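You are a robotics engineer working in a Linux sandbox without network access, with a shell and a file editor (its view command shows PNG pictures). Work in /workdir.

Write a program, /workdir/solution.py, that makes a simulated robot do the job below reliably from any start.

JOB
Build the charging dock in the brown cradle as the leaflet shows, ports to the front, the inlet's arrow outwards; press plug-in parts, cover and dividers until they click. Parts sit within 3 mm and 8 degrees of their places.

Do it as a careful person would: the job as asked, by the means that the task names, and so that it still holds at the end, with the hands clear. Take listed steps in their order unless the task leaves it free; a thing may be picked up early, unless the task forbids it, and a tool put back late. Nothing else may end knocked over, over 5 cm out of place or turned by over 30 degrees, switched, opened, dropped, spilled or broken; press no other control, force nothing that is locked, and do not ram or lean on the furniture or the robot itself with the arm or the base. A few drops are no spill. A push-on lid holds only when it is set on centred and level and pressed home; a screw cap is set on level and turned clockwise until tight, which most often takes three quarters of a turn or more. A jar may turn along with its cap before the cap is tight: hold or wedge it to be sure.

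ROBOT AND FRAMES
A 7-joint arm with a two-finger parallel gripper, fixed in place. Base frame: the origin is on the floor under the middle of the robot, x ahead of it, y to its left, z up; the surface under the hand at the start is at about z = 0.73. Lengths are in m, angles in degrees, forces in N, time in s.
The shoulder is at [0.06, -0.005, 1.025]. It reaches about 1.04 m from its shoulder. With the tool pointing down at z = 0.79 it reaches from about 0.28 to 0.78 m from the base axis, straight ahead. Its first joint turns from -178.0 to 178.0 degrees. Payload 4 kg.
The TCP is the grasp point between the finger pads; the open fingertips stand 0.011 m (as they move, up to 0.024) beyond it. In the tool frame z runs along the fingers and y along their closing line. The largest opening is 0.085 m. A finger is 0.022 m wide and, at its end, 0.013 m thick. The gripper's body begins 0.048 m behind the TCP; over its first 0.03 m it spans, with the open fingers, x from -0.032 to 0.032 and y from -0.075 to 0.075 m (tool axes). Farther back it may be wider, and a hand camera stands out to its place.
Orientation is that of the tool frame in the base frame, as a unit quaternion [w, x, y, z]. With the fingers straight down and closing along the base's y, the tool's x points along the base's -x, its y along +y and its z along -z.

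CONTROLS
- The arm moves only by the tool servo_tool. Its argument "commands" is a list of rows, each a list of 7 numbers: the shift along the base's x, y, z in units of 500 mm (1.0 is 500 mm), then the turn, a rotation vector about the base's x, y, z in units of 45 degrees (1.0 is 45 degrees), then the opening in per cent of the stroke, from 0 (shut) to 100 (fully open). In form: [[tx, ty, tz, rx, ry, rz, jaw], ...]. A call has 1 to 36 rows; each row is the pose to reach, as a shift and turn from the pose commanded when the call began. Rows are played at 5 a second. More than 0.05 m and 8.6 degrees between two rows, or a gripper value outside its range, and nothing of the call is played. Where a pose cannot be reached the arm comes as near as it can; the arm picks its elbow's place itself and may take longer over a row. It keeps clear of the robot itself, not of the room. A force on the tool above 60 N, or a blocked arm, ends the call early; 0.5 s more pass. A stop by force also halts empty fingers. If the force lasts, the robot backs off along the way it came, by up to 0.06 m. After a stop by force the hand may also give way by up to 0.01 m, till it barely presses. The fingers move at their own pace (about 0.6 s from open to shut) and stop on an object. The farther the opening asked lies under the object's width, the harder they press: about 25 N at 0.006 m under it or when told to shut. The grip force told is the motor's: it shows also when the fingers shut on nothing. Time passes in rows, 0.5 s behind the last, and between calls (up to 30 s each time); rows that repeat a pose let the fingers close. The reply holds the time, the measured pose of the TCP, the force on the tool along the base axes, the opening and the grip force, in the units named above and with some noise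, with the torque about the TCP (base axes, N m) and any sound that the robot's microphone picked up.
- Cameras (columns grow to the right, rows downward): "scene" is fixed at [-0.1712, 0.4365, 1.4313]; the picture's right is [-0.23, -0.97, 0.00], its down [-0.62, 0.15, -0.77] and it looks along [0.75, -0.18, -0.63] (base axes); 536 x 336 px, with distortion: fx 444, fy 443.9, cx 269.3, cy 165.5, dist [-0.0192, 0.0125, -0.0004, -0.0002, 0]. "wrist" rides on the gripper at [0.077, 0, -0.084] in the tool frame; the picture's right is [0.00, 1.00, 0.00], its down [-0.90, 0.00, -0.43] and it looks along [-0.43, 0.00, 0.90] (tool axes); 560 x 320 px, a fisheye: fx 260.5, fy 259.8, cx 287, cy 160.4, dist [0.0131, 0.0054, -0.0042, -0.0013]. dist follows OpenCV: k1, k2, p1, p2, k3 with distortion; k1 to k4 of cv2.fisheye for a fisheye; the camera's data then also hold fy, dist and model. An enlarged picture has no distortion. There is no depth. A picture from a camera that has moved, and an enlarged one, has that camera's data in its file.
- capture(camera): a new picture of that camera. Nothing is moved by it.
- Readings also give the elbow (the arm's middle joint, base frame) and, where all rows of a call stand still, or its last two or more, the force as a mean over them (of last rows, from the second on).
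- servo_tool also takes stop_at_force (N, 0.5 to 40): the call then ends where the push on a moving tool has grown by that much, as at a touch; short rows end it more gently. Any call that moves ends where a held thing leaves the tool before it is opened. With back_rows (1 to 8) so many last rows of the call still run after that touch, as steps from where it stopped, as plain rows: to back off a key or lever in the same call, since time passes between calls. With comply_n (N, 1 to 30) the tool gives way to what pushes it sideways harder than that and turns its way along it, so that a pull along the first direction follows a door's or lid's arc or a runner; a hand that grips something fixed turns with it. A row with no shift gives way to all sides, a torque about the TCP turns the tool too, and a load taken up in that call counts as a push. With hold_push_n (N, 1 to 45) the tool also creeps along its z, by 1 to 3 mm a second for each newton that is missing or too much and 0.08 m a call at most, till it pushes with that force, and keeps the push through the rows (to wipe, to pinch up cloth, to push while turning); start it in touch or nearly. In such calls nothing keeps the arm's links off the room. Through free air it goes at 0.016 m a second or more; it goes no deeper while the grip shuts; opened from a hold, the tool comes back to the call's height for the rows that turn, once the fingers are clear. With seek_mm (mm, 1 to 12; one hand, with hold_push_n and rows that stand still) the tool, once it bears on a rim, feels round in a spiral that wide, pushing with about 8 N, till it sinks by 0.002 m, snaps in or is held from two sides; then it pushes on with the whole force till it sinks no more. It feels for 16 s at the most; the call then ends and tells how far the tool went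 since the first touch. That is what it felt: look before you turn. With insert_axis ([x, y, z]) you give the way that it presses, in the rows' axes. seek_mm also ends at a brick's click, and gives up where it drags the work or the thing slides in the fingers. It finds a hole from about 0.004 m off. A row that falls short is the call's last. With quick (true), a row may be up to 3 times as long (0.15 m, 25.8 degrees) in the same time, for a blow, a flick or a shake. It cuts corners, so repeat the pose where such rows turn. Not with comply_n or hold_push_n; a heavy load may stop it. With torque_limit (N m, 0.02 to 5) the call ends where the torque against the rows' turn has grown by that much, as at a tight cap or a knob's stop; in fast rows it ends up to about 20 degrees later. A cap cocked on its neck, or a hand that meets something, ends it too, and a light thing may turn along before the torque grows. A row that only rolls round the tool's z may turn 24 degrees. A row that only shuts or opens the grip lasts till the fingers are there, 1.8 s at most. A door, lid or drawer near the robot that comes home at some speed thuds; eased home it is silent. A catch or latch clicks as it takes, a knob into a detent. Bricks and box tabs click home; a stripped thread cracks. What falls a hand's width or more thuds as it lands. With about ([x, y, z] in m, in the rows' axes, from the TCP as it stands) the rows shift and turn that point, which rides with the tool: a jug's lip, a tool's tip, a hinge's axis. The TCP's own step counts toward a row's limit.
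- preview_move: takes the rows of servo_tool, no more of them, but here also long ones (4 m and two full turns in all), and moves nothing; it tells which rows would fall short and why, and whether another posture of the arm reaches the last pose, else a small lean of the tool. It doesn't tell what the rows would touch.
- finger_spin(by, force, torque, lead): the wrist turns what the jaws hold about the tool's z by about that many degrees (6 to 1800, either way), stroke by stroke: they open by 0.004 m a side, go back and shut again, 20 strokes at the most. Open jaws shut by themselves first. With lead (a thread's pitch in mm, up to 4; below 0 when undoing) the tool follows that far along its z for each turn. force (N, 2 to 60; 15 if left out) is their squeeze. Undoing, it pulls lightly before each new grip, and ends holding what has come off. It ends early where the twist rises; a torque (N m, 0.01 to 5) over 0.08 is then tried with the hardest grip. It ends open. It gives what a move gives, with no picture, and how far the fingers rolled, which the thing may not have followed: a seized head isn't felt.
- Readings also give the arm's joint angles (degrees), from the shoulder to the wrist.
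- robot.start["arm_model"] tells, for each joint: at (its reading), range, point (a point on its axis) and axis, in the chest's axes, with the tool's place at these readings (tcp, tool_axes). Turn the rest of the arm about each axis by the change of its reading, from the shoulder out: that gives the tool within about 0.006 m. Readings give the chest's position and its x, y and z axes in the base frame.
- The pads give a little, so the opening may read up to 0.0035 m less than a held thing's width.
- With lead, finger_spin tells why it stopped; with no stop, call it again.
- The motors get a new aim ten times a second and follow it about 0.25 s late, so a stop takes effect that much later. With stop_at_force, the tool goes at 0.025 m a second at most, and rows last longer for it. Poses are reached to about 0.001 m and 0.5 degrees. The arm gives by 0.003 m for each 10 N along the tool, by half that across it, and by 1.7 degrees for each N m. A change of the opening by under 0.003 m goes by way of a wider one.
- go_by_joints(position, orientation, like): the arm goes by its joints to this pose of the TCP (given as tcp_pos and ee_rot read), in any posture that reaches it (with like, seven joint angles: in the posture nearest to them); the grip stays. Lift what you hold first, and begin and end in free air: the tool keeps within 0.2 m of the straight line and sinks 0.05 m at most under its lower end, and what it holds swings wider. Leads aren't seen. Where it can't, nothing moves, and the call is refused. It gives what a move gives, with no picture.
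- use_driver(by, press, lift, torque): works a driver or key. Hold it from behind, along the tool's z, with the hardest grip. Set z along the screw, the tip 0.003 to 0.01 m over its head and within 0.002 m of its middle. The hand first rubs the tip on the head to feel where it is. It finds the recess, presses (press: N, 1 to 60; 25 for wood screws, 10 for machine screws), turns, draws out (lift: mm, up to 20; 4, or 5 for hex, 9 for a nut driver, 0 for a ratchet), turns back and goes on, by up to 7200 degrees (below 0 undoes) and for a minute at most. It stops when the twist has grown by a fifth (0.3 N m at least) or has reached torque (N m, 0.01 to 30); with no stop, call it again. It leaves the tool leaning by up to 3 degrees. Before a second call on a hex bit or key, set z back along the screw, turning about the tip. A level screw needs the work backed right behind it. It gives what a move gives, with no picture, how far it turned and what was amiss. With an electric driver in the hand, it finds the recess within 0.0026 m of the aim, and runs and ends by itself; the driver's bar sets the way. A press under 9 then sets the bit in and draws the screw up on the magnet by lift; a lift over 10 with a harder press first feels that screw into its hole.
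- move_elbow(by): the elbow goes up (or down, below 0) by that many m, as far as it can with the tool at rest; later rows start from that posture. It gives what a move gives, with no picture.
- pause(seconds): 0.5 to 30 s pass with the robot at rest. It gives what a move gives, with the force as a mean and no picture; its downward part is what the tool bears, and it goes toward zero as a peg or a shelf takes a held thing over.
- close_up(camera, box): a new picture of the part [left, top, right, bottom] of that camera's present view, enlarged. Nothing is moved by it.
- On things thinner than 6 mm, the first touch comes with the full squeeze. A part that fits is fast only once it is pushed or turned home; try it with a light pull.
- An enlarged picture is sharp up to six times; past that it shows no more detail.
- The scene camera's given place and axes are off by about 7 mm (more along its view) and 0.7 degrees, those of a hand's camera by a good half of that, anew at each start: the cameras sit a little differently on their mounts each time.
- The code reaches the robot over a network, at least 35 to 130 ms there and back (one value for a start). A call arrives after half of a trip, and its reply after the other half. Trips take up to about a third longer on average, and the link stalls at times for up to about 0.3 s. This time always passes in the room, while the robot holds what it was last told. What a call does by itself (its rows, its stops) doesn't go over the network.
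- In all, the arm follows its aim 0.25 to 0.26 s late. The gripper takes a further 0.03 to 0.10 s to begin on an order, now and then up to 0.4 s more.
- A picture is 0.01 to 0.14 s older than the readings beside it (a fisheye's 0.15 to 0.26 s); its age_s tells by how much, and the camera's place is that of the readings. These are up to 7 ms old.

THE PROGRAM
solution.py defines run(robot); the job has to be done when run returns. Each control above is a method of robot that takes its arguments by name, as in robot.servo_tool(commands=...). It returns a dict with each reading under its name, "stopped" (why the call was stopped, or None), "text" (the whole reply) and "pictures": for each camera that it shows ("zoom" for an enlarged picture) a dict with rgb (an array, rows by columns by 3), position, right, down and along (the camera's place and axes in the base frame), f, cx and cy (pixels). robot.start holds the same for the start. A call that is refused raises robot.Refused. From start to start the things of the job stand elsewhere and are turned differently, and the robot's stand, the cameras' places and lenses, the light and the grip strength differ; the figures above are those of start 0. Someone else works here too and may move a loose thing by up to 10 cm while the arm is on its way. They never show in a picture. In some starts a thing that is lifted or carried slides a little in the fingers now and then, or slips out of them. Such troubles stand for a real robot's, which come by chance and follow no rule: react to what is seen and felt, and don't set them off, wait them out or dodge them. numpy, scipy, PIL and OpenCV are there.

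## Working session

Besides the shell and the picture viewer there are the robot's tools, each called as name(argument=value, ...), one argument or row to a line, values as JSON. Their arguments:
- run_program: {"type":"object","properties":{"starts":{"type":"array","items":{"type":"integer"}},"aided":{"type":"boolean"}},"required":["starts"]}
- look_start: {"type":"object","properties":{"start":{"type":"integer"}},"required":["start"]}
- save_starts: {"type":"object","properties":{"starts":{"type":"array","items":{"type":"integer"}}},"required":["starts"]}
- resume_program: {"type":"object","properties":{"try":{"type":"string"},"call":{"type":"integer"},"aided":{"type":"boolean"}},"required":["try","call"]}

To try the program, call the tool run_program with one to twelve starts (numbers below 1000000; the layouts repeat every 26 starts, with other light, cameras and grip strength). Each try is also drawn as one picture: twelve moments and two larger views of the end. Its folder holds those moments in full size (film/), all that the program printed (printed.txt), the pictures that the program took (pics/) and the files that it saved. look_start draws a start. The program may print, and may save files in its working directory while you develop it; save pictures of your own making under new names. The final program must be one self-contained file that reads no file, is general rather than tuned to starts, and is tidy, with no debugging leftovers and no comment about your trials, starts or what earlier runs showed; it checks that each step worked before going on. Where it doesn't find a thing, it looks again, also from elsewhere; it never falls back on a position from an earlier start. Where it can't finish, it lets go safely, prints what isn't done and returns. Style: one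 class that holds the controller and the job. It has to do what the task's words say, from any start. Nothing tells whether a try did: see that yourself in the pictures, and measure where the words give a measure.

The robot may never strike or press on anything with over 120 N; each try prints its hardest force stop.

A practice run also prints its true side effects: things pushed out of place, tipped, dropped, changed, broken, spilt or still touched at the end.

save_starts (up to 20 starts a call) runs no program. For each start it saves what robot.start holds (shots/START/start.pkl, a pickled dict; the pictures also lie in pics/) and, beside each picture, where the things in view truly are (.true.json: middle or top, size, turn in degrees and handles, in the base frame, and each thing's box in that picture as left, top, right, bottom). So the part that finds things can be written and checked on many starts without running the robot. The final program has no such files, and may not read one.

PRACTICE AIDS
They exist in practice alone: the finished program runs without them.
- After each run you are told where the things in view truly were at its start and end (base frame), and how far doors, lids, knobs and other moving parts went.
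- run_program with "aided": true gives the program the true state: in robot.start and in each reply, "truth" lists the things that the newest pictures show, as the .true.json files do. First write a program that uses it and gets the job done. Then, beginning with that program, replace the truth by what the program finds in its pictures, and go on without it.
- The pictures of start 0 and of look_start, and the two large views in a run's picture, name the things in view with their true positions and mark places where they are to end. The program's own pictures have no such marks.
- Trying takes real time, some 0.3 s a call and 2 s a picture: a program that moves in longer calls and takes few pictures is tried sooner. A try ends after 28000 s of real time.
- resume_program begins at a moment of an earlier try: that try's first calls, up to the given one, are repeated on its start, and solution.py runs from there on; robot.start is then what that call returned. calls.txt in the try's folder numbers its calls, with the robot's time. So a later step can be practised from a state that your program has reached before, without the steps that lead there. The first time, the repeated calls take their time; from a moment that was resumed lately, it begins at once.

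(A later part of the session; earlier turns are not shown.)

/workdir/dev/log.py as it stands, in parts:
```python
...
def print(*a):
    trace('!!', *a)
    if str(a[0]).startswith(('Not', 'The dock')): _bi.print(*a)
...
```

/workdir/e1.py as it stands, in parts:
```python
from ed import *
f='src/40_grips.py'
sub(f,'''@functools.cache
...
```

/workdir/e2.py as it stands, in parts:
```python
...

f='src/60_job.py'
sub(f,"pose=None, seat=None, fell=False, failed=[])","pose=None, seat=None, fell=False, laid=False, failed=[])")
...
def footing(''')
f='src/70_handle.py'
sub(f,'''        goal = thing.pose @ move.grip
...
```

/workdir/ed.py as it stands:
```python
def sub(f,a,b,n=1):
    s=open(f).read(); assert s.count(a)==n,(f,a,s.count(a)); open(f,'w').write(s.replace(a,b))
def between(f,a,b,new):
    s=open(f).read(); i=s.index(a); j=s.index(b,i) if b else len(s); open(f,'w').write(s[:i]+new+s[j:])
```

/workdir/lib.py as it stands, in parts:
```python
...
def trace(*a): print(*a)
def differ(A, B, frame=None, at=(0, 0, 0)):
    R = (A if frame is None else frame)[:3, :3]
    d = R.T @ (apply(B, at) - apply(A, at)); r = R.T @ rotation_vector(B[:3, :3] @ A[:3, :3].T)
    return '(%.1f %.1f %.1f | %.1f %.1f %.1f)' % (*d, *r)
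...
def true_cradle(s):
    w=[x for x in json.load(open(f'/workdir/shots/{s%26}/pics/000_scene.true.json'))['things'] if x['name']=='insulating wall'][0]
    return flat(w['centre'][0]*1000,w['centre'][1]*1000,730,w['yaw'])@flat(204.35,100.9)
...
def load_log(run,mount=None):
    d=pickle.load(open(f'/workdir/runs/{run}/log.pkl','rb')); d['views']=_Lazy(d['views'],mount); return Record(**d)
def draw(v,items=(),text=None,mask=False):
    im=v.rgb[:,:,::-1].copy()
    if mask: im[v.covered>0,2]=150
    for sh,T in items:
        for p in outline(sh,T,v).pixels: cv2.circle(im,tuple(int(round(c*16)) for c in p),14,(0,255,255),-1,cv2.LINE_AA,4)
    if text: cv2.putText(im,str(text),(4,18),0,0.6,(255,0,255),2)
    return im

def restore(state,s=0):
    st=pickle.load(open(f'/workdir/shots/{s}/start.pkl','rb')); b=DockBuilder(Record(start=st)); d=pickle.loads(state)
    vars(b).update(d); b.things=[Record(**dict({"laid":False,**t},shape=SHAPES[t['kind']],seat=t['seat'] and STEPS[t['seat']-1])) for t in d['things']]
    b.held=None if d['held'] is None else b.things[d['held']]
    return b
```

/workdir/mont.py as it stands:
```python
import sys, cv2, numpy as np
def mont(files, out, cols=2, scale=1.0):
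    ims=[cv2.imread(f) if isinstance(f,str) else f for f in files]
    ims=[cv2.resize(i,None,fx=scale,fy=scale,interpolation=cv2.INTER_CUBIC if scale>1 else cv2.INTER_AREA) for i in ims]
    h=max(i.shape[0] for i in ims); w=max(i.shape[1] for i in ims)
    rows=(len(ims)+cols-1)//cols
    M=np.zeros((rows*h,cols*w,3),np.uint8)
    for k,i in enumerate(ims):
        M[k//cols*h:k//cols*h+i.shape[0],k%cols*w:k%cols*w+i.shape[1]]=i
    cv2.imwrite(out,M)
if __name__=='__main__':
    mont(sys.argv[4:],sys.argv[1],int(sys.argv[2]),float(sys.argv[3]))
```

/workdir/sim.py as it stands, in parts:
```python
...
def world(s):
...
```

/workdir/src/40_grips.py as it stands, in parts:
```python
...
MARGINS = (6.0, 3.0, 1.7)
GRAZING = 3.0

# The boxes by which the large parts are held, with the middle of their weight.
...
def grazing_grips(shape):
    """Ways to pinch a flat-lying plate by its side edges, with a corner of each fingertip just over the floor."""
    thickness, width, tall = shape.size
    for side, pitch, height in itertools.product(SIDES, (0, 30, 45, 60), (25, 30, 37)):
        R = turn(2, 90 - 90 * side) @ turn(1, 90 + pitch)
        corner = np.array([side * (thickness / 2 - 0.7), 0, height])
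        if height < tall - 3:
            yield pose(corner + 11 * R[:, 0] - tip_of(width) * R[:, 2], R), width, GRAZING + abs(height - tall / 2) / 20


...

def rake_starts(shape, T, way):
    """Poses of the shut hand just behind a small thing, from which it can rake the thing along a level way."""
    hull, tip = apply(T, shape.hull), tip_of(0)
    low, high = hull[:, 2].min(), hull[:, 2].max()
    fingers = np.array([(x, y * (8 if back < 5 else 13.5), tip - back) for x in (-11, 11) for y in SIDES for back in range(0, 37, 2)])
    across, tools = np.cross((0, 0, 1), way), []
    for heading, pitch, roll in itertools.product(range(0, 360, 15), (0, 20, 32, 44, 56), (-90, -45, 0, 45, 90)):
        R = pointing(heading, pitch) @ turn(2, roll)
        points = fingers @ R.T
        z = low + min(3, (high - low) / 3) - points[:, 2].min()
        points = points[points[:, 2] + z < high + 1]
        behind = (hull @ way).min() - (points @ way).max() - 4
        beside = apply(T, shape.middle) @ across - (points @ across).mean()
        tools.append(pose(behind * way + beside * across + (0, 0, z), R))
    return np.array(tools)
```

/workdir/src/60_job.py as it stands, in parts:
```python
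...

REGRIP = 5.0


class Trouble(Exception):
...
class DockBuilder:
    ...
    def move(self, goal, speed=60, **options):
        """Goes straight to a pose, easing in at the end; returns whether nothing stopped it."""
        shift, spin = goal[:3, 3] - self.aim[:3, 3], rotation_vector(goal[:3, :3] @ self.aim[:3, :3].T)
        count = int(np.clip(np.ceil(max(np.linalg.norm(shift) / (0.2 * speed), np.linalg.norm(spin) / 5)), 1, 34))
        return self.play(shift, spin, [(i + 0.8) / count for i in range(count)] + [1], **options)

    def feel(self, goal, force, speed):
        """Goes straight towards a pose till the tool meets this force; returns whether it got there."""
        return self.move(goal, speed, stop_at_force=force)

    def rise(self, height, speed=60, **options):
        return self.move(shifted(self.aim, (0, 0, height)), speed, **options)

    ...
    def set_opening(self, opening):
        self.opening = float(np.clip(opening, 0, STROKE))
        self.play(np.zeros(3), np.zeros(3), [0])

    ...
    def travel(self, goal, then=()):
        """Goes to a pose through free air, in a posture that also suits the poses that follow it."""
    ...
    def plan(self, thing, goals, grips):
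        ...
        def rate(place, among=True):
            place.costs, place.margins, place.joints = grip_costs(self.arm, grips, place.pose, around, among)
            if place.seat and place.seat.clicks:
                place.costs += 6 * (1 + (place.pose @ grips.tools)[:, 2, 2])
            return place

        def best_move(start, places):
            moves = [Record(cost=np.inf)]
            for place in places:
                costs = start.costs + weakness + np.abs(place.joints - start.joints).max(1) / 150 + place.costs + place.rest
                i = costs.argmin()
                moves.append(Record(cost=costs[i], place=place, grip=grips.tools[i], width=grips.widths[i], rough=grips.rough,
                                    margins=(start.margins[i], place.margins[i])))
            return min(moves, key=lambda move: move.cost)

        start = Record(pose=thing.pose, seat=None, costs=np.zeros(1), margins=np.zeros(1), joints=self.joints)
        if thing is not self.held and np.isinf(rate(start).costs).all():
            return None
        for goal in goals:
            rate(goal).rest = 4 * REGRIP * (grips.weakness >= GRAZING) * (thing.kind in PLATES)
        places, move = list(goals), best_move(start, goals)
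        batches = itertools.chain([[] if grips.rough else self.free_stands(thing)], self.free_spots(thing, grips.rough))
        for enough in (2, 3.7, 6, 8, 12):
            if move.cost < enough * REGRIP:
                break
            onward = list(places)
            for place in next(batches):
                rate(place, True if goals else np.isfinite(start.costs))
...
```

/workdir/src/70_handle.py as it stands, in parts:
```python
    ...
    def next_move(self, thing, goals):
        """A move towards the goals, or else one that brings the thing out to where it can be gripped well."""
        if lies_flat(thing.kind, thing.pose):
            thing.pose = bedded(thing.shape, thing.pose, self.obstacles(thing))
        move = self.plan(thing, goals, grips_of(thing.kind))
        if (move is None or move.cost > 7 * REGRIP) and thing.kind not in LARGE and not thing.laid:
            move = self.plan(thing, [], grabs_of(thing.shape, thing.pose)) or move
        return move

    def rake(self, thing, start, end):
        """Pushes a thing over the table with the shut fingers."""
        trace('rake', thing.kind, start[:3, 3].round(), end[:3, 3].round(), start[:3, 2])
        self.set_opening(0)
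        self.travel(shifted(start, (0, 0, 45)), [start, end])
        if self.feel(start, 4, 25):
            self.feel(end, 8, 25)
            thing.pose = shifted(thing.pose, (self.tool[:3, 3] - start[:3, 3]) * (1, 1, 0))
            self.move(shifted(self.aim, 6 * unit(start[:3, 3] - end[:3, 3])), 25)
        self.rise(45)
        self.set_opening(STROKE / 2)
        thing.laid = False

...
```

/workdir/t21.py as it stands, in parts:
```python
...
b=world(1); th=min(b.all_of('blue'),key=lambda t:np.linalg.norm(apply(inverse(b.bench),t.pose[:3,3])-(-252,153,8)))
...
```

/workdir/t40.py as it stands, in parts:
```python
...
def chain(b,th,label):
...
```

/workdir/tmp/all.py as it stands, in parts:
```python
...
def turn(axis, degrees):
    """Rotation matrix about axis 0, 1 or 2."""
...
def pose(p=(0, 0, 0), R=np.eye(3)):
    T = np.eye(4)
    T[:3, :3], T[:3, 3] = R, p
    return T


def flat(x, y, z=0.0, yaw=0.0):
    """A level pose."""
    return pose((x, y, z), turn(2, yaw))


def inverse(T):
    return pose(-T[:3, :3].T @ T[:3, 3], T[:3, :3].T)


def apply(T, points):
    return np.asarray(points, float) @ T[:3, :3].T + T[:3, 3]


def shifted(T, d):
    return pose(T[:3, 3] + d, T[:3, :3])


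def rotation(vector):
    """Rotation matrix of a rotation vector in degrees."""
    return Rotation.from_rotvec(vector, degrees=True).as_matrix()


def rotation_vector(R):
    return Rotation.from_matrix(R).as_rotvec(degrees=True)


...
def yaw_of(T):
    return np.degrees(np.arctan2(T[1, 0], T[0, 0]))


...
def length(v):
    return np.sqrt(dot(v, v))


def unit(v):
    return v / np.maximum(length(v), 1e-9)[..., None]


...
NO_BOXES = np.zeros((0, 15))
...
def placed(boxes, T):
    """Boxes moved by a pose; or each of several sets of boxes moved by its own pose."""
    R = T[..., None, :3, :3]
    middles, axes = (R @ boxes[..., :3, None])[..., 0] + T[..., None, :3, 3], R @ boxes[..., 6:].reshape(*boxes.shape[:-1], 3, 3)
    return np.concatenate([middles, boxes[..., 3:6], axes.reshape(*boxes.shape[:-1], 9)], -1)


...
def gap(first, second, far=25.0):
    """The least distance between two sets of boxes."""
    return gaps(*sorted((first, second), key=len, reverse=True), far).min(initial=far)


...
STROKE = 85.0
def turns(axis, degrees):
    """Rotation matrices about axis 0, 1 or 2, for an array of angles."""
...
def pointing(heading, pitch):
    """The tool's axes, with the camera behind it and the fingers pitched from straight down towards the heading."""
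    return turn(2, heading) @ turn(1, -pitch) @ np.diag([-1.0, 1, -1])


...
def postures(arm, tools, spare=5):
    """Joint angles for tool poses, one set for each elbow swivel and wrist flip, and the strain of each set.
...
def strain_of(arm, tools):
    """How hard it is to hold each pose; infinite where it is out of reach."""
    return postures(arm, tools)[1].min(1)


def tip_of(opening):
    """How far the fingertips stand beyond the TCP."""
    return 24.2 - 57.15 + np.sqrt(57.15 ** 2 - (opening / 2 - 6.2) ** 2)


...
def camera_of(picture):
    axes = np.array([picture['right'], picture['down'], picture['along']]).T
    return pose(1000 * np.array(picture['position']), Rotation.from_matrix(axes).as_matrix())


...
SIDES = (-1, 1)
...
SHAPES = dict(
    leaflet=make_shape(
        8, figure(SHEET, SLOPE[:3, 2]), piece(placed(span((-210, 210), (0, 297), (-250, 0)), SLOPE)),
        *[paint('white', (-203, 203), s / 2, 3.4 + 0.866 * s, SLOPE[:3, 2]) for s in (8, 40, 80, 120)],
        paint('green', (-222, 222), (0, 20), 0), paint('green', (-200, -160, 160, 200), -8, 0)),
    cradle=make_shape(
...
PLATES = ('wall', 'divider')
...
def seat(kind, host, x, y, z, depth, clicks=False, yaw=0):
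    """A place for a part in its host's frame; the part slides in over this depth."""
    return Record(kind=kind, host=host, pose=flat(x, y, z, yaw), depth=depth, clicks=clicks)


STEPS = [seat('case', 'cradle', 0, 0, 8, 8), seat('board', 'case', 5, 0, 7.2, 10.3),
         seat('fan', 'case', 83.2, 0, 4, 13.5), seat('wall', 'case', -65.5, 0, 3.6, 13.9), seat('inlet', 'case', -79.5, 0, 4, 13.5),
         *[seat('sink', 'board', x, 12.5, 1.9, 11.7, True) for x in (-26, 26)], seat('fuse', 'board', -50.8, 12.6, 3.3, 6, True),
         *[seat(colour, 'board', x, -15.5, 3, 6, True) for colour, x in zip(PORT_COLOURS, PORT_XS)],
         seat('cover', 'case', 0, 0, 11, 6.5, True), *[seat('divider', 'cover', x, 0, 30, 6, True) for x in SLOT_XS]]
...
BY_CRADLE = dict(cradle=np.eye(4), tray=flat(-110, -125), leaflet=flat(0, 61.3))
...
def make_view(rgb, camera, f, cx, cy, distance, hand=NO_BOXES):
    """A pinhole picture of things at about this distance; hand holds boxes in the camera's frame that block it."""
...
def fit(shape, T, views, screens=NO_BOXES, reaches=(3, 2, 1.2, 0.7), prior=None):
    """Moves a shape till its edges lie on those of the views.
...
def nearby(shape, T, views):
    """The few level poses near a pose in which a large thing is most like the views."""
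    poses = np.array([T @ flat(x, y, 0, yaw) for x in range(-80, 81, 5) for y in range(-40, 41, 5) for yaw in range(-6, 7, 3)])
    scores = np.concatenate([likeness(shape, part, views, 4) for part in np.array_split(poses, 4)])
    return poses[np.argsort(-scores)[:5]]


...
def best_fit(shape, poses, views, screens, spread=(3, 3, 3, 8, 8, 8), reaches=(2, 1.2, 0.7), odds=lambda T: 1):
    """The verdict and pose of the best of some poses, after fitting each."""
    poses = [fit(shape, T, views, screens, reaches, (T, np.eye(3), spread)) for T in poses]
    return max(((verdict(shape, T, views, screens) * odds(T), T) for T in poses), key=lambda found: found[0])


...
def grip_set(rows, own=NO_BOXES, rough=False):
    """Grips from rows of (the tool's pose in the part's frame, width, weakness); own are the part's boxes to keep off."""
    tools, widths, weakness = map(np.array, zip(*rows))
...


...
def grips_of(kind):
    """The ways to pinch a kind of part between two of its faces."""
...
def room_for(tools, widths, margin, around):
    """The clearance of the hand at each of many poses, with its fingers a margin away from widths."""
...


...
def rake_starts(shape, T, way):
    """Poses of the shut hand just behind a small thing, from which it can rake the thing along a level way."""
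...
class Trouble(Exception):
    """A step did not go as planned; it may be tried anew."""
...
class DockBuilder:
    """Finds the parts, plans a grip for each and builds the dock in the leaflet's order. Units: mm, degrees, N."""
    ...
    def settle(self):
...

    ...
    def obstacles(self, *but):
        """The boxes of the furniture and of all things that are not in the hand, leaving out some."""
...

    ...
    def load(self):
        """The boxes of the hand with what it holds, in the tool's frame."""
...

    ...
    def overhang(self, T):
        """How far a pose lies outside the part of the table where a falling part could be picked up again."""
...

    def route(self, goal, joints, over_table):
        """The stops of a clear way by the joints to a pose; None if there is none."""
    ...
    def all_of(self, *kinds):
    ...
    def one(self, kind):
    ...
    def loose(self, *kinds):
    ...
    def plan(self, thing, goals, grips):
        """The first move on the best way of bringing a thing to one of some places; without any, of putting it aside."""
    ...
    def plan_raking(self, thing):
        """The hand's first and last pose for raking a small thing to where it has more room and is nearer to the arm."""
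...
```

```bash
cd /workdir; cat t21.py | head -30; cat > t41.py <<'EOF'
from lib import *
run='023_start10'; d=load_log(run); b=restore(d.states[1237],10); Bi=inverse(b.bench)
th=b.held; print(b.joints)
grip=[(inverse(th.in_hand), th.width, 0)]
m=b.plan(th,[],grip_set(grip)); print(m.cost,m.place.seat and m.place.seat.host)
goal=m.place.pose@inverse(th.in_hand); above=shifted(goal,(0,0,34))
q,strain=postures(b.arm,[above,goal],0)
for i in np.argsort(strain.max(0))[:4]:
    for ot in (True,False):
        t0=time.time(); r=b.route(above,q[0,i],ot); print(q[0,i].round(),ot,r and [(apply(Bi,T[:3,3]).round().tolist()) for T,_ in r],'%.1fs'%(time.time()-t0))
EOF
python3 t41.py
```

```text
from sim import *
b=world(1); th=min(b.all_of('blue'),key=lambda t:np.linalg.norm(apply(inverse(b.bench),t.pose[:3,3])-(-252,153,8)))
c=apply(th.pose,th.shape.middle); print(c,np.linalg.norm(c[:2]-b.arm.shoulder[:2]),b.arm.shoulder,differ(b.bench,b.one('leaflet').pose),differ(b.bench,th.pose), apply(inverse(b.bench),b.arm.shoulder))
g=grabs_of(th.shape,th.pose); tools=th.pose@g.tools
s=strain_of(b.arm,tools); ok=np.isfinite(s); print(len(tools),ok.sum())
ar=b.obstacles(th); room=room_for(tools[ok],g.widths[ok],1.7,ar)
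for i in np.argsort(-room)[:6]:
    T=inverse(b.bench)@tools[ok][i]; h=placed(hand_round(round(g.widths[ok][i],1),1.7),tools[ok][i])
    j=gaps(h,ar).argmin(); k=gaps(ar,h).argmin()
    print('%.1f'%room[i],T[:3,2],T[:3,1],'hand box',j,'obst',k,apply(inverse(b.bench),ar[k,:3]),ar[k,3:6],'hover',strain_of(b.arm,hovering(tools[ok][i])))
for t in b.things:
    if t.pose is not None and np.linalg.norm(t.pose[:3,3]-c)<200: print(t.kind,differ(b.bench,t.pose))
[  39.7   72.1    3.    32.3  123.5 -103.8  -64. ]
11.358440571708746 tray
[76. 59. -0. 62. 26. 77. 49.] True [[-259.0, -203.0, 454.0], [-298.0, 141.0, 571.0], [-214.0, -110.0, 326.0], [-219.0, -101.0, 79.0]] 6.0s
[76. 59. -0. 62. 26. 77. 49.] False [[-238.0, -140.0, 378.0], [-284.0, 147.0, 415.0], [-139.0, -234.0, 232.0], [-219.0, -101.0, 79.0]] 5.0s
[82. 60. 14. 62. 15. 75. 56.] True None 5.9s
[82. 60. 14. 62. 15. 75. 56.] False [[-238.0, -140.0, 378.0], [-261.0, 157.0, 418.0], [-139.0, -245.0, 220.0], [-219.0, -101.0, 79.0]] 6.0s
[ 70.  60. -14.  62.  37.  81.  43.] True [[-259.0, -203.0, 454.0], [-249.0, 155.0, 562.0], [-105.0, -87.0, 356.0], [-219.0, -101.0, 79.0]] 6.2s
[ 70.  60. -14.  62.  37.  81.  43.] False [[-238.0, -140.0, 378.0], [-303.0, 139.0, 408.0], [-143.0, -220.0, 244.0], [-219.0, -101.0, 79.0]] 5.8s
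[88. 62. 28. 62.  2. 73. 63.] True None 5.2s
[88. 62. 28. 62.  2. 73. 63.] False [[-238.0, -140.0, 378.0], [-230.0, 169.0, 416.0], [-143.0, -253.0, 209.0], [-219.0, -101.0, 79.0]] 5.3s
```

```bash
cd /workdir; cat > e3.py <<'EOF'
from ed import *
f='src/60_job.py'
sub(f,"rate(goal).rest = 4 * REGRIP * (grips.weakness >= GRAZING) * (thing.kind in PLATES)","rate(goal).rest = 4 * REGRIP * (np.abs(grips.tools[:, 0, 2]) > 0.3) * (thing.kind in PLATES)")
sub(f,'''                                    margins=(start.margins[i], place.margins[i])))''','''                                    margins=(start.margins[i], place.margins[i]), risk=(start.costs + weakness)[i]))''')
sub('src/70_handle.py',"move.cost > 7 * REGRIP","move.risk > 2.6 * REGRIP")
sub('src/40_grips.py',"GRAZING = 3.0\n","")
sub('src/40_grips.py',"GRAZING + abs","3 + abs")
EOF
python3 e3.py; cat sim.py; python3 - <<'EOF'
from lib import *
d=load_log('023_start9'); ims=[]
for i,l in enumerate(d.views.L):
    if l['held'] and l['held'][0]=='wall': ims.append(draw(d.views[i],[],i))
d=load_log('023_start7')
for i,l in enumerate(d.views.L):
    if l['held'] and l['held'][0]=='wall': ims.append(draw(d.views[i],[],i))
mont(ims[:4],'tmp/a.png',4,0.7)
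EOF
```

```text
from t8 import *
def world(s):
    st=pickle.load(open(f'shots/{s}/start.pkl','rb')); b=DockBuilder(Record(start=st))
    if os.path.exists(f'tmp/things{s}.pkl'):
        th=pickle.load(open(f'tmp/things{s}.pkl','rb')); base={t.kind:t.pose for t in th if t.kind in BY_CRADLE}
    else: base={k:true_cradle(s)@T for k,T in BY_CRADLE.items()}; th=[]
    b.bench=base['cradle']
    def add(k,T): [t for t in b.all_of(k) if t.pose is None][0].pose=T
    b.add=add
    for k in BY_CRADLE: b.add(k,base[k])
    for x in STANDS[:5]: b.add(x.kind,base['tray']@x.pose)
    for x in truth(s):
        if x['kind'] in('wall','divider'): continue
        sh=SHAPES[x['kind']]; c=np.array(x['centre'])*1000; T=pose(c,turn(2,x['yaw'])@turn(0,x['tilt']))@pose(-sh.middle)
        for t in th:
            if t.kind==x['kind'] and np.linalg.norm(apply(t.pose,sh.middle)-c)<1.5 and x['tilt']>2: T=t.pose
        b.add(x['kind'],T)
    return b
def do(b,th,goals,o):
    for n in range(5):
        t0=time.time(); m=b.next_move(th,goals)
        if m is None: o.append('%s:NONE@%s'%(th.kind,apply(inverse(b.bench),th.pose[:3,3]).round())); th.pose=goals[0].pose if goals else None; return
        final=any(m.place is x for x in goals); tl=lambda T:np.degrees(np.arccos(-(T@m.grip)[2,2])); c=m.cost-m.place.rest
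        if not final or c>5: o.append('%s>%s(%.0f%s w%.0f t%.0f/%.0f m%.0f/%.0f %.0fs)'%(th.kind,m.place.seat.host if m.place.seat else 'table',c,' ROUGH'*m.rough,m.width,tl(th.pose),tl(m.place.pose),*m.margins,time.time()-t0))
        th.pose=m.place.pose
        if final or not goals: return
    o.append('LOOP')
if __name__=='__main__':
  for s in map(int,sys.argv[1:]):
    b=world(s); o=[]
    for step in STEPS:
        goals=b.places_for([step],step.kind,step.kind in EITHER_WAY)
        if step.kind=='case':
            for t in b.things[3:]:
                if t.pose is not None and t.kind!='case' and gap(placed(t.shape.boxes,t.pose),placed(box((0,0,20),(200,70,30)),b.bench))<0: do(b,t,[],o)
        c=[t for t in b.all_of(step.kind) if not t.seat and t.pose is not None]
        if not c: continue
        do(b,c[0],goals,o); c[0].seat=step
    print(s,' '.join(o),flush=True)
```

View /workdir/tmp/a.png

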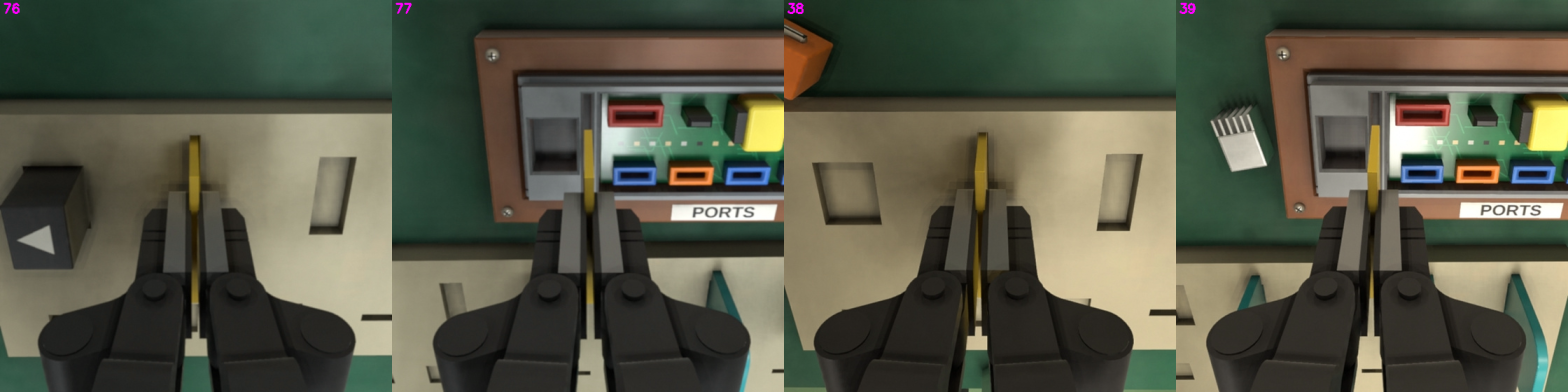

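```bash
cd /workdir; python3 - <<'EOF'
from lib import *
ims=[]
for run in ('023_start9','023_start7','023_start8'):
    d=load_log(run)
    i=[i for i,l in enumerate(d.views.L) if l['held'] and l['held'][0]=='wall'][0]
    ims+= [draw(d.views[k],[],k) for k in (i-3,i-2)]
mont(ims,'tmp/a.png',3,0.7)
EOF
python3 sim.py 1 14 2>&1 | tail -5
```

```text
    ~~^^^^^^^^^^^^^^^^
  File "/workdir/sim.py", line 24, in do
    if not final or c>5: o.append('%s>%s(%.0f%s w%.0f t%.0f/%.0f m%.0f/%.0f %.0fs)'%(th.kind,m.place.seat.host if m.place.seat else 'table',c,' ROUGH'*m.rough,m.width,tl(th.pose),tl(m.place.pose),*m.margins,time.time()-t0))
                    ^^^
ValueError: The truth value of an array with more than one element is ambiguous. Use a.any() or a.all()
```

View /workdir/tmp/a.png

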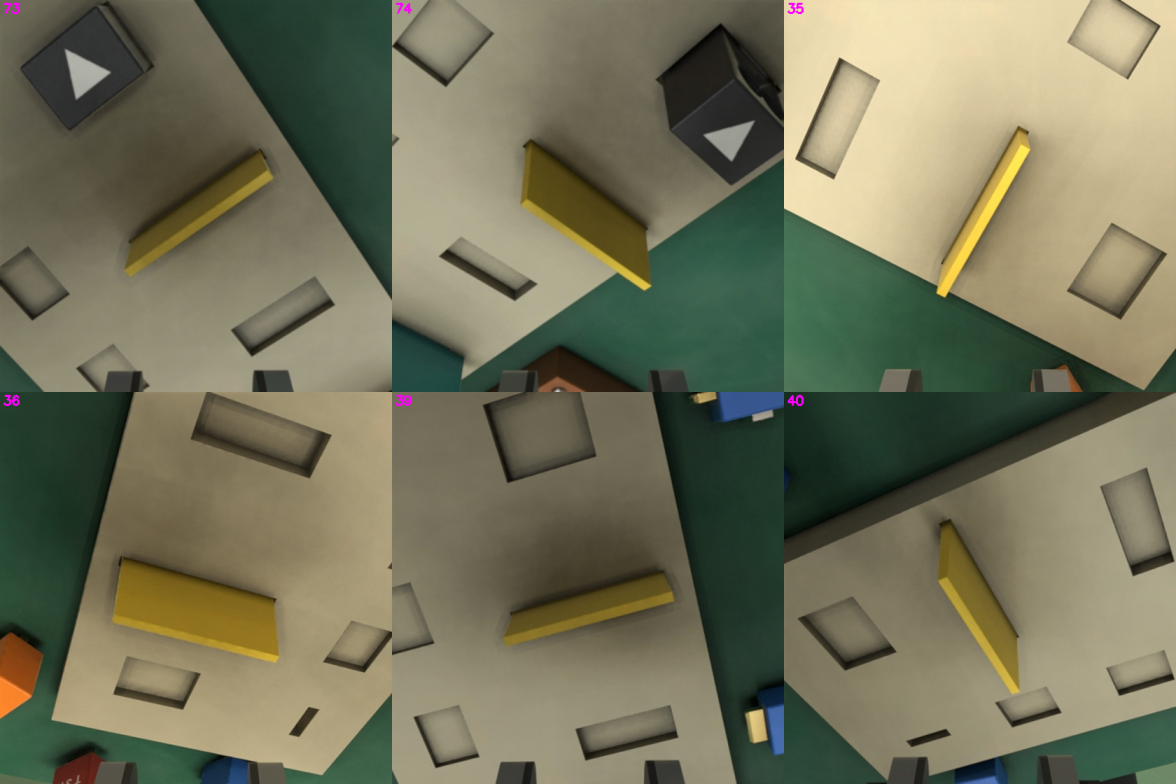

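```bash
cd /workdir; cat > e4.py <<'EOF'
from ed import *
f='src/70_handle.py'
sub(f,'''        move = self.plan(thing, goals, grips_of(thing.kind))
''','''        options = [thing.pose]
        if thing.kind == 'wall' and thing.pose[2, 2] < 0.7:
            options.append(thing.pose @ pose(2 * thing.shape.middle, turn(0, 180)))
        moves = [self.plan(thing, goals, grips_of(thing.kind)) for thing.pose in options]
        move, thing.pose = min(zip(moves, options), key=lambda found: found[0].cost if found[0] else np.inf)
''')
sub(f,'''        moves = [self.plan(thing, goals, grips_of(thing.kind)) for thing.pose in options]
''','''        moves = []
        for T in options:
            thing.pose = T
            moves.append(self.plan(thing, goals, grips_of(thing.kind)))
''')
sub('sim.py','c=m.cost-m.place.rest','c=m.cost-np.min(m.place.rest)')
sub('sim.py',"        if m is None: o.append","""        if m is None:
            s=b.plan_raking(th); Bi=inverse(b.bench)
            if s: o.append('RAKE %s %s %s %s'%(th.kind,apply(Bi,s[0][:3,3]).round(),apply(Bi,s[1][:3,3]).round(),(Bi@s[0])[:3,2].round(2))); th.pose=shifted(th.pose,s[1][:3,3]-s[0][:3,3]); continue
        if m is None: o.append""")
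EOF
python3 e4.py; (python3 sim.py 1 14 16 > tmp/s1.txt 2>&1 &  python3 sim.py 17 18 19 2 > tmp/s2.txt 2>&1; wait); cat tmp/s1.txt tmp/s2.txt
```

```text
1 orange>tray(2 w18 t1/0 m6/6 6s) inlet>table(2 w19 t15/15 m6/6 11s) blue>board(7 w14 t22/15 m6/3 4s) blue:NONE@[-252.  153.    8.]
14 sink>table(2 w18 t0/0 m6/6 5s) board>case(5 w20 t0/0 m6/6 2s) fuse>tray(10 w22 t14/75 m3/6 7s) blue>table(3 w20 t12/0 m6/6 22s) blue>tray(6 w18 t60/30 m6/6 10s) blue>tray(5 w18 t49/30 m6/6 10s) blue>tray(4 w18 t39/15 m3/6 9s)
16 blue>tray(10 w18 t29/60 m2/6 1s) board>case(9 w20 t30/30 m6/6 1s) inlet>case(8 w24 t45/45 m3/6 2s) blue>tray(8 w18 t13/75 m6/6 11s) blue>tray(5 w18 t47/30 m6/6 11s)
17 inlet>table(6 ROUGH w27 t15/15 m3/6 5s) blue>tray(6 w18 t75/15 m6/6 9s) blue>table(3 w20 t12/0 m6/6 18s) blue>tray(6 w18 t45/45 m6/6 7s) blue>tray(6 w18 t18/60 m6/6 8s)
18 sink>table(2 w14 t15/15 m6/6 2s) orange>tray(2 w18 t1/0 m6/6 1s) board>case(11 w24 t45/45 m6/6 1s) blue>tray(5 w18 t48/30 m6/6 6s) orange>tray(4 w18 t29/30 m6/6 5s) blue>tray(6 w18 t48/30 m6/6 8s) blue>tray(7 w18 t33/45 m6/6 6s)
19 orange>table(2 w18 t6/15 m6/6 2s) board>case(7 w20 t15/15 m6/6 1s) blue>table(2 w18 t1/0 m6/6 23s) blue>tray(6 w18 t45/45 m6/6 9s) blue>table(6 w20 t15/15 m2/6 16s) blue>tray(7 w18 t30/60 m6/6 10s) blue>tray(5 w18 t27/60 m6/6 9s) orange>tray(6 w18 t60/30 m6/6 11s)
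2 fuse>tray(2 w11 t1/0 m6/6 1s) blue>table(2 w18 t8/0 m3/6 3s) board>case(8 w20 t15/15 m6/6 1s) blue>tray(7 w18 t15/75 m6/6 12s) blue>tray(7 w18 t15/75 m3/6 9s)
```

```bash
cd /workdir; cat > t42.py <<'EOF'
from sim import *
b=world(1); th=min(b.all_of('blue'),key=lambda t:np.linalg.norm(apply(inverse(b.bench),t.pose[:3,3])-(-252,153,8))); Bi=inverse(b.bench)
print((Bi@th.pose).round(2), differ(b.bench,b.one('leaflet').pose), apply(Bi,b.arm.shoulder))
for t in b.things[3:]:
    if t is not th: t.pose=None
around=b.obstacles(th); thing=th; self=b
for heading in range(0,360,20):
    way=turn(2,heading)[:,0]
    stops = [shifted(thing.pose, distance * way + (0, 0, 2)) for distance in range(0, 101, 10)]
    rooms = np.array([gap(placed(thing.shape.boxes, T), around[1:], 40) for T in stops])
    merits = rooms / 6 - np.array([abs(length((T[:3, 3] - self.arm.shoulder)[:2]) - 540) / 40 + self.overhang(T) / 10 for T in stops])
    merits[np.minimum.accumulate(rooms) < min(rooms[0], 2) - 0.5] = -np.inf
    distance = 10 * merits.argmax()
    tools = rake_starts(thing.shape, thing.pose, way)
    shifts = [flat(0, 0, 45)] + [pose(share * distance * way) for share in (0, 0.3, 0.6, 1)]
    st=np.array([strain_of(self.arm, shift @ tools) for shift in shifts]); ok=np.isfinite(st).all(0)
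    r=[room_for(np.array(shifts) @ T, np.zeros(len(shifts)), 0, around).min() for T in tools[ok]]
    print(heading,(Bi[:3,:3]@way).round(1),distance,rooms[0].round(),np.isfinite(st).sum(1),ok.sum(),np.sort(r)[::-1][:3], ok.any() and (Bi@tools[ok][np.argmax(r)])[:3,2])
EOF
python3 t42.py
```

```text
[[  -0.37    0.02   -0.93 -251.54]
 [  -0.93   -0.06    0.37  153.14]
 [  -0.04    1.      0.04    8.45]
 [   0.      0.      0.      1.  ]] (-0.5 61.5 3.2 | -0.4 0.0 0.1) [ 318.07 -492.09  294.7 ]
0 [-0.7  0.7  0. ] 0 39.0 [104 102 102 102 102] 100 [-5.04 -5.04 -6.44] [-0.    0.83 -0.56]
20 [-0.9  0.4  0. ] 10 39.0 [101 100 100  96  94] 94 [-11.4  -11.4  -12.77] [-0.    0.69 -0.72]
40 [-1.   0.1  0. ] 10 39.0 [96 95 93 92 90] 90 [ -9.88  -9.88 -10.18] [-0.    0.69 -0.72]
60 [-1.  -0.3  0. ] 10 39.0 [89 90 90 89 86] 86 [-10.22 -10.22 -10.54] [-0.    0.69 -0.72]
80 [-0.8 -0.6  0. ] 10 39.0 [80 80 80 80 80] 80 [ -8.16 -10.61 -12.14] [-0.    0.83 -0.56]
100 [-0.6 -0.8  0. ] 100 39.0 [75 75 80 86 95] 75 [-14.95 -17.4  -18.53] [-0.    0.83 -0.56]
120 [-0.3 -1.   0. ] 100 39.0 [ 65  65  80  95 105] 65 [-10.41 -12.75 -16.13] [-0.    0.83 -0.56]
140 [ 0.1 -1.   0. ] 100 39.0 [ 52  46  75  95 125] 46 [-10.04 -22.52 -24.05] [-0.    0.83 -0.56]
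160 [ 0.4 -0.9  0. ] 0 39.0 [46 45 45 45 45] 45 [-10.44 -13.21 -14.73] [-0.18  0.67 -0.72]
180 [ 0.7 -0.7  0. ] 0 39.0 [45 45 45 45 45] 45 [ 1.65 -4.65 -5.04] [-0.18  0.67 -0.72]
200 [ 0.9 -0.4  0. ] 0 39.0 [50 47 47 47 47] 47 [ 2.63 -0.2  -1.  ] [-0.18  0.67 -0.72]
220 [ 1.  -0.1  0. ] 0 39.0 [50 52 52 52 52] 50 [2.86 2.86 2.63] [-0.18  0.67 -0.72]
240 [1.  0.3 0. ] 0 39.0 [60 63 63 63 63] 56 [2.86 2.86 2.86] [-0.18  0.67 -0.72]
260 [0.8 0.6 0. ] 0 39.0 [75 75 75 75 75] 75 [2.86 2.86 2.63] [-0.18  0.67 -0.72]
280 [0.6 0.8 0. ] 0 39.0 [86 87 87 87 87] 86 [2.86 2.86 2.86] [-0.    0.69 -0.72]
300 [0.3 1.  0. ] 0 39.0 [95 95 95 95 95] 95 [2.86 2.86 2.63] [-0.    0.69 -0.72]
320 [-0.1  1.   0. ] 0 39.0 [95 95 95 95 95] 95 [2.86 2.63 2.63] [-0.14  0.51 -0.85]
340 [-0.4  0.9  0. ] 10 39.0 [100 100 100  99  95] 95 [ 2.63  2.63 -4.18] [-0.    0.69 -0.72]
```

```bash
cd /workdir; cat > t43.py <<'EOF'
from sim import *
b=world(1); th=min(b.all_of('blue'),key=lambda t:np.linalg.norm(apply(inverse(b.bench),t.pose[:3,3])-(-252,153,8))); Bi=inverse(b.bench)
for t in b.things[3:]:
    if t is not th: t.pose=None
b.one('leaflet').pose=b.bench@BY_CRADLE['leaflet']
around=b.obstacles(th); rng=np.random.default_rng(0); hull=apply(th.pose,th.shape.hull); tip=tip_of(0)
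print(apply(Bi,hull).min(0),apply(Bi,hull).max(0))
low,high=hull[:,2].min(),hull[:,2].max()
fingers = np.array([(x, y * (8 if back < 5 else 13.5), tip - back) for x in (-11, 11) for y in SIDES for back in range(0, 37, 2)])
for wd in ((0,-1,0),(-0.3,-1,0),(-0.7,-0.7,0),(-1,0,0)):
    way=b.bench[:3,:3]@unit(np.array(wd,float)); across=np.cross((0,0,1),way); tools=[];par=[]
    for k in range(30000):
        h,p,r,c,o=rng.uniform(-40,90),rng.uniform(20,70),rng.uniform(-180,180),rng.uniform(3,9),rng.uniform(-8,8)
        R=pointing(h+yaw_of(b.bench)+80,p)@turn(2,r); pts=fingers@R.T; z=low+c-pts[:,2].min(); pts=pts[pts[:,2]+z<high+1]
        tools.append(pose(((hull@way).min()-(pts@way).max()-3)*way+(apply(th.pose,th.shape.middle)@across-(pts@across).mean()+o)*across+(0,0,z),R)); par.append((h,p,r,c,o))
    tools=np.array(tools); par=np.array(par); ok=np.isfinite(np.concatenate([strain_of(b.arm,x) for x in np.array_split(tools,10)]))
    room=np.concatenate([room_for(x,np.zeros(len(x)),0,around[1:]) for x in np.array_split(tools[ok],10)])
    print(wd,ok.sum(),(room>0.5).sum())
    for i in np.argsort(-room)[:4]: print('  %.1f'%room[i],par[ok][i],(Bi@tools[ok][i])[:3,2])
EOF
python3 t43.py
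```

```text
[-279.18  146.64   -0.14] [-249.27  171.56   16.97]
(0, -1, 0) 12565 5
  5.2 [ 9.29 68.5  92.41  8.56 -6.53] [ 0.01  0.93 -0.37]
  4.1 [ 9.56 56.57 47.64  8.49 -7.48] [ 0.01  0.83 -0.55]
  3.6 [10.39 67.43 93.06  6.4  -6.91] [-0.01  0.92 -0.38]
  3.4 [  8.11  64.63 102.97   8.71  -6.81] [ 0.03  0.9  -0.43]
(-0.3, -1, 0) 13396 1
  0.8 [  9.65  56.35 -80.11   8.58   6.21] [ 0.01  0.83 -0.55]
  -0.1 [  8.67  52.34 -82.58   8.69   7.11] [ 0.02  0.79 -0.61]
  -0.3 [  6.05  56.89 -72.17   7.71  -0.91] [ 0.06  0.84 -0.55]
  -1.2 [  4.09  62.93 106.88   8.43   7.81] [ 0.09  0.89 -0.46]
(-0.7, -0.7, 0) 14978 3
  1.3 [   2.9    61.34 -100.03    8.33   -2.94] [ 0.11  0.87 -0.48]
  1.2 [  4.42  61.09 106.96   8.13  -6.45] [ 0.09  0.87 -0.48]
  0.7 [  3.48  58.64 -81.96   6.76  -3.03] [ 0.1   0.85 -0.52]
  0.5 [  5.23  52.66 -81.14   8.43  -2.68] [ 0.07  0.79 -0.61]
(-1, 0, 0) 18047 2
  2.0 [ -1.8   58.87 -95.8    8.42   1.96] [ 0.18  0.84 -0.52]
  0.6 [-0.63 63.54 86.14  8.74  2.65] [ 0.17  0.88 -0.45]
  0.1 [ -2.12  60.49 -94.33   5.56   2.66] [ 0.18  0.85 -0.49]
  -0.3 [-1.02 63.99 84.34  3.92  2.14] [ 0.17  0.88 -0.44]
```

View /workdir/shots/1/pics/000_scene.png

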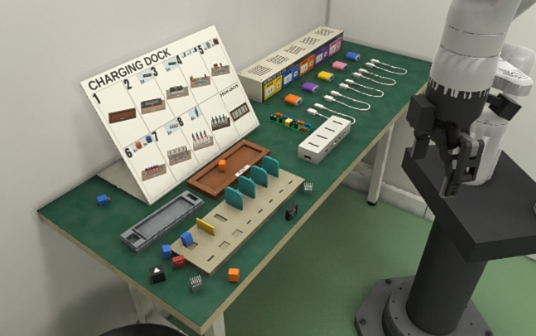

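```bash
cd /workdir; cat > t44.py <<'EOF'
from lib import *
for s in (1,14,16,17,18,19,2):
    st=pickle.load(open(f'shots/{s}/start.pkl','rb')); p=st['pictures']['scene']
    K=np.array([[p['f'],0,p['cx']],[0,p.get('fy',p['f']),p['cy']],[0,0,1]]); rgb=cv2.undistort(p['rgb'],K,np.array(p['dist']))
    rgb=cv2.resize(rgb,None,fx=2,fy=2,interpolation=cv2.INTER_CUBIC)
    v=[make_view(rgb,camera_of(p),2*p['f'],2*p['cx']+.5,2*p['cy']+.5,1000)]
    C=true_cradle(s); c=fit(SHAPES['cradle'],C,v,NO_BOXES,(10,7,5,3),(C,np.eye(3),(20,20,.01,.01,.01,1)))
    L=SHAPES['leaflet']; g=nearby(L,c@BY_CRADLE['leaflet'],v); sc,T=best_fit(L,g,v,NO_BOXES,(10,10,.3,.1,.1,3),(8,5,3))
    print(s,differ(C,c),differ(c,T),'%.2f'%sc)
    if s==1: mont([draw(v[0],[(L,T),(SHAPES['cradle'],c)])[30:520,50:650]],'tmp/a.png',1,1.5)
EOF
python3 t44.py
```

```text
1 (-5.1 0.7 -0.0 | 0.0 0.0 0.6) (14.9 85.6 0.3 | -0.1 -0.1 -1.5) 0.73
14 (2.3 -3.0 0.0 | 0.0 0.0 -0.0) (-21.2 61.3 0.3 | -0.1 0.1 0.3) 0.68
16 (7.4 -3.7 -0.0 | -0.0 -0.0 -0.2) (-7.2 62.8 -0.4 | 0.1 -0.3 -1.8) 0.72
17 (5.3 2.1 0.0 | 0.0 -0.0 -1.1) (16.7 64.4 -0.6 | 0.1 -0.1 0.1) 0.82
18 (5.6 2.3 0.0 | -0.0 0.0 0.6) (2.8 77.4 -0.1 | 0.0 -0.0 0.2) 0.71
19 (2.1 -1.1 -0.0 | -0.0 0.0 -3.5) (-12.8 53.1 -0.0 | 0.0 0.0 3.7) 0.67
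2 (0.5 -4.1 0.0 | 0.0 -0.0 0.0) (13.3 60.0 -0.0 | -0.0 -0.2 -0.2) 0.76
```

View /workdir/tmp/a.png

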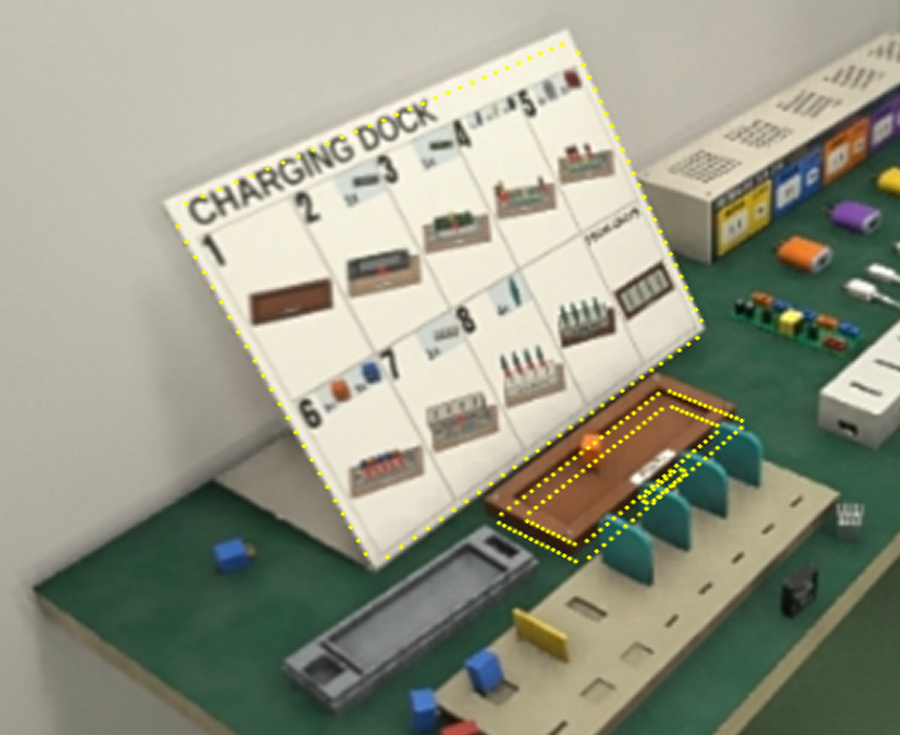

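```bash
cd /workdir; cat > t45.py <<'EOF'
from sim import *
from t40 import chain
for dx,dy in ((15,85),(8,82),(20,88)):
    b=world(1); th=min(b.all_of('blue'),key=lambda t:np.linalg.norm(apply(inverse(b.bench),t.pose[:3,3])-(-252,153,8))); Bi=inverse(b.bench)
    b.one('leaflet').pose=b.bench@flat(dx,dy,0,-0.5); b.bench=b.bench@flat(0,22); b.one('cradle').pose=b.bench
    for st in STEPS[:8]+[STEPS[8],STEPS[9],STEPS[10]]:
        t=[t for t in b.loose(st.kind) if t is not th][0]; t.seat=st; t.pose=b.one(st.host).pose@st.pose
    chain(b,th,(dx,dy))
EOF
python3 t45.py
```

```text
(15, 85) rough None c24.7 w30 t45/45 m[6. 6.] 3s > tray c16.0 w18 t13/75 m[6. 6.] 12s > board c4.3 w14 t0/0 m[6.  1.7] 3s
(8, 82) None; rake None
(20, 88) rough None c24.7 w30 t45/45 m[6. 6.] 3s > tray c16.0 w18 t13/75 m[6. 6.] 11s > board c4.3 w14 t0/0 m[6.  1.7] 3s
```

```bash
cd /workdir; cat > e5.py <<'EOF'
from ed import *
between('src/40_grips.py','def rake_starts(',None,'''def rake_starts(shape, T, way):
    """Poses of the shut hand just behind a small thing, from which it can rake the thing along a level way."""
    heading, pitch, roll, height, aside = np.random.default_rng(0).uniform((0, 0, 0, 0.2, -6), (360, 68, 360, 0.5, 6), (9000, 5)).T
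    R = turns(2, heading) @ turns(1, 180 - pitch) @ turns(2, roll)
    fingers = [(11 * a, b * (8 if back < 5 else 13.5), tip_of(0) - back) for a in SIDES for b in SIDES for back in range(0, 37, 3)]
    hull, points, across = apply(T, shape.hull), fingers @ R.swapaxes(1, 2), np.cross((0, 0, 1), way)
    z = hull[:, 2].min() + height * np.ptp(hull[:, 2]) - points[..., 2].min(1)
    low = points[..., 2] + z[:, None] < hull[:, 2].max() + 1
    behind = (hull @ way).min() - np.where(low, points @ way, -np.inf).max(1) - 4
    beside = apply(T, shape.middle) @ across - np.average(points @ across, 1, low) + aside
    tools = np.tile(np.eye(4), (len(R), 1, 1))
    tools[:, :3, :3], tools[:, :3, 3] = R, np.column_stack([behind, beside, z]) @ np.array([way, across, (0, 0, 1)])
    return tools
''')
between('src/60_job.py','''            tools = rake_starts(''',None,'''            tools, stroke = rake_starts(thing.shape, thing.pose, way), distance * way
            costs = 3 * (1 + tools[:, 2, 2]) + 3 * np.abs(np.cross(tools[:, :3, :2].swapaxes(1, 2), way)[..., 2]).min(1)
            for shift in (np.zeros(3), (0, 0, RAKE_LIFT), stroke / 2, stroke, stroke + (0, 0, 2 * RAKE_LIFT)):
                costs += strain_of(self.arm, pose(shift) @ tools) / 5
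                best = np.argsort(costs)[:min(1200, np.isfinite(costs).sum())]
                tools, costs = tools[best], costs[best]
                if len(tools):
                    room = room_for(pose(shift) @ tools, np.zeros(len(tools)), 0, around)
                    costs += np.where(room > 0.5, 1 / (np.abs(room) + 0.3), np.inf)
            if np.isfinite(costs).any():
                strokes.append((costs.min() - merits.max(), tools[costs.argmin()], shifted(tools[costs.argmin()], stroke)))
        return min(strokes, key=lambda found: found[0])[1:] if strokes else None
''')
sub('src/60_job.py',"REGRIP = 5.0\n","REGRIP = 5.0\nRAKE_LIFT = 30.0\n")
f='src/70_handle.py'
sub(f,'''        self.travel(shifted(start, (0, 0, 45)), [start, end])
        if self.feel(start, 4, 25):
''','''        self.travel(shifted(end, (0, 0, 2 * RAKE_LIFT)), [start, end])
        if self.feel(shifted(start, (0, 0, RAKE_LIFT)), 4, 25) and self.feel(start, 4, 25):
''')
sub(f,'''        self.rise(45)
        self.set_opening(STROKE / 2)
''','''        self.rise(RAKE_LIFT)
        self.move(shifted(end, (0, 0, 2 * RAKE_LIFT)))
        self.set_opening(STROKE / 2)
''')
EOF
python3 e5.py; sed -i 's/((15,85),(8,82),(20,88))/((8,82),(0,70))/' t45.py; time python3 t45.py
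```

```text
(8, 82) None; rake (array([-257.,  158.,   30.]), array([-283.,   61.,   30.]), array([ 0.55, -0.42, -0.72])) > None c23.9 w18 t18/15 m[6. 6.] 25s > tray c14.8 w18 t60/30 m[6. 6.] 7s > board c3.8 w14 t0/0 m[6.  1.7] 1s
(0, 70) None; rake None
real	0m42.068s
user	0m38.801s
sys	0m2.094s
```

```bash
cd /workdir; python3 - <<'EOF'
import pickle,numpy as np
plans={4:dict(wall=2,cover=1,divider=4),9:dict(case=1,board=1,wall=1,cover=1,divider=3),10:dict(case=1,board=1,wall=2,cover=2,divider=2)}
tab={}
for s in range(20):
    st=pickle.load(open(f'shots/{s}/start.pkl','rb')); tab[s]=(st['tcp_pos'],st['pictures']['scene']['position'])
    print(s,np.round(st['tcp_pos'],3),np.round(st['pictures']['scene']['position'],4))
open('dev/drop.py','w').write('''

_PLANS=%r
_put=DockBuilder.put; _build=DockBuilder.build; _DROPS={}; _rng=np.random.default_rng()
def _put2(self,thing,move):
    if _DROPS.get(thing.kind,0)>0 and any(move.place.seat is s for s in STEPS) and _rng.random()<0.8:
        _DROPS[thing.kind]-=1
        goal=shifted(move.place.pose@inverse(thing.in_hand),(0,0,40)); f=_rng.uniform(0.1,0.95)
        R=rotation(f*rotation_vector(goal[:3,:3]@self.aim[:3,:3].T))@self.aim[:3,:3]
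        self.travel(pose((1-f)*self.aim[:3,3]+f*goal[:3,3]+(0,0,30 if f<0.85 else 10),R))
        trace('DROP',thing.kind,apply(inverse(self.bench)@self.tool@thing.in_hand,thing.shape.middle).round())
        self.set_opening(self.width+6); self.settle(); self.set_opening(0); self.rise(15)
        raise Trouble('dropped')
    return _put(self,thing,move)
DockBuilder.put=_put2
def _build2(self):
    here=np.array(self.robot.start['tcp_pos'])
    for at,plan in _PLANS:
        if np.abs(here-at).max()<0.002:
            _DROPS.update(plan); _fit=self.fit_part
            self.fit_part=lambda step: None if step.kind in ('fan','inlet','sink','fuse','blue','orange') else _fit(step)
    _build(self)
DockBuilder.build=_build2
'''%[(list(tab[s][0]),p) for s,p in plans.items()])
EOF
```

```text
0 [0.515 0.173 1.002] [-0.1712  0.4365  1.4313]
1 [0.362 0.285 1.011] [0.6904 0.7266 1.4018]
2 [0.51  0.015 1.068] [-0.4705  0.6439  1.5567]
3 [ 0.46  -0.013  1.026] [-0.0783  0.4795  1.4727]
4 [0.136 0.452 1.039] [ 0.5873 -0.2957  1.5111]
5 [0.541 0.055 0.976] [-0.1498  0.3343  1.5775]
6 [-0.085  0.366  1.044] [-0.354   0.6442  1.4946]
7 [0.345 0.374 1.026] [-0.2974  0.2631  1.4508]
8 [0.253 0.384 1.008] [ 0.6302 -0.6117  1.3617]
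9 [0.459 0.03  1.026] [-0.0566  0.4462  1.503 ]
10 [0.484 0.128 1.068] [-0.231   0.4973  1.451 ]
11 [-0.029  0.486  1.01 ] [ 0.516  -0.2317  1.4032]
12 [0.292 0.355 1.05 ] [ 0.6291 -0.5222  1.5016]
13 [0.302 0.346 1.007] [-0.4322  0.6379  1.4245]
14 [0.146 0.436 1.06 ] [ 0.5818 -0.5546  1.8405]
15 [ 0.477 -0.103  1.046] [ 0.8333 -0.4463  1.5661]
16 [0.432 0.158 1.05 ] [ 0.5678 -0.6194  1.3622]
17 [0.357 0.288 0.999] [ 0.3252 -0.498   1.5794]
18 [0.226 0.397 1.064] [1.0297 0.0731 1.3611]
19 [ 0.442 -0.125  1.072] [ 0.6334 -0.2773  1.6161]
```

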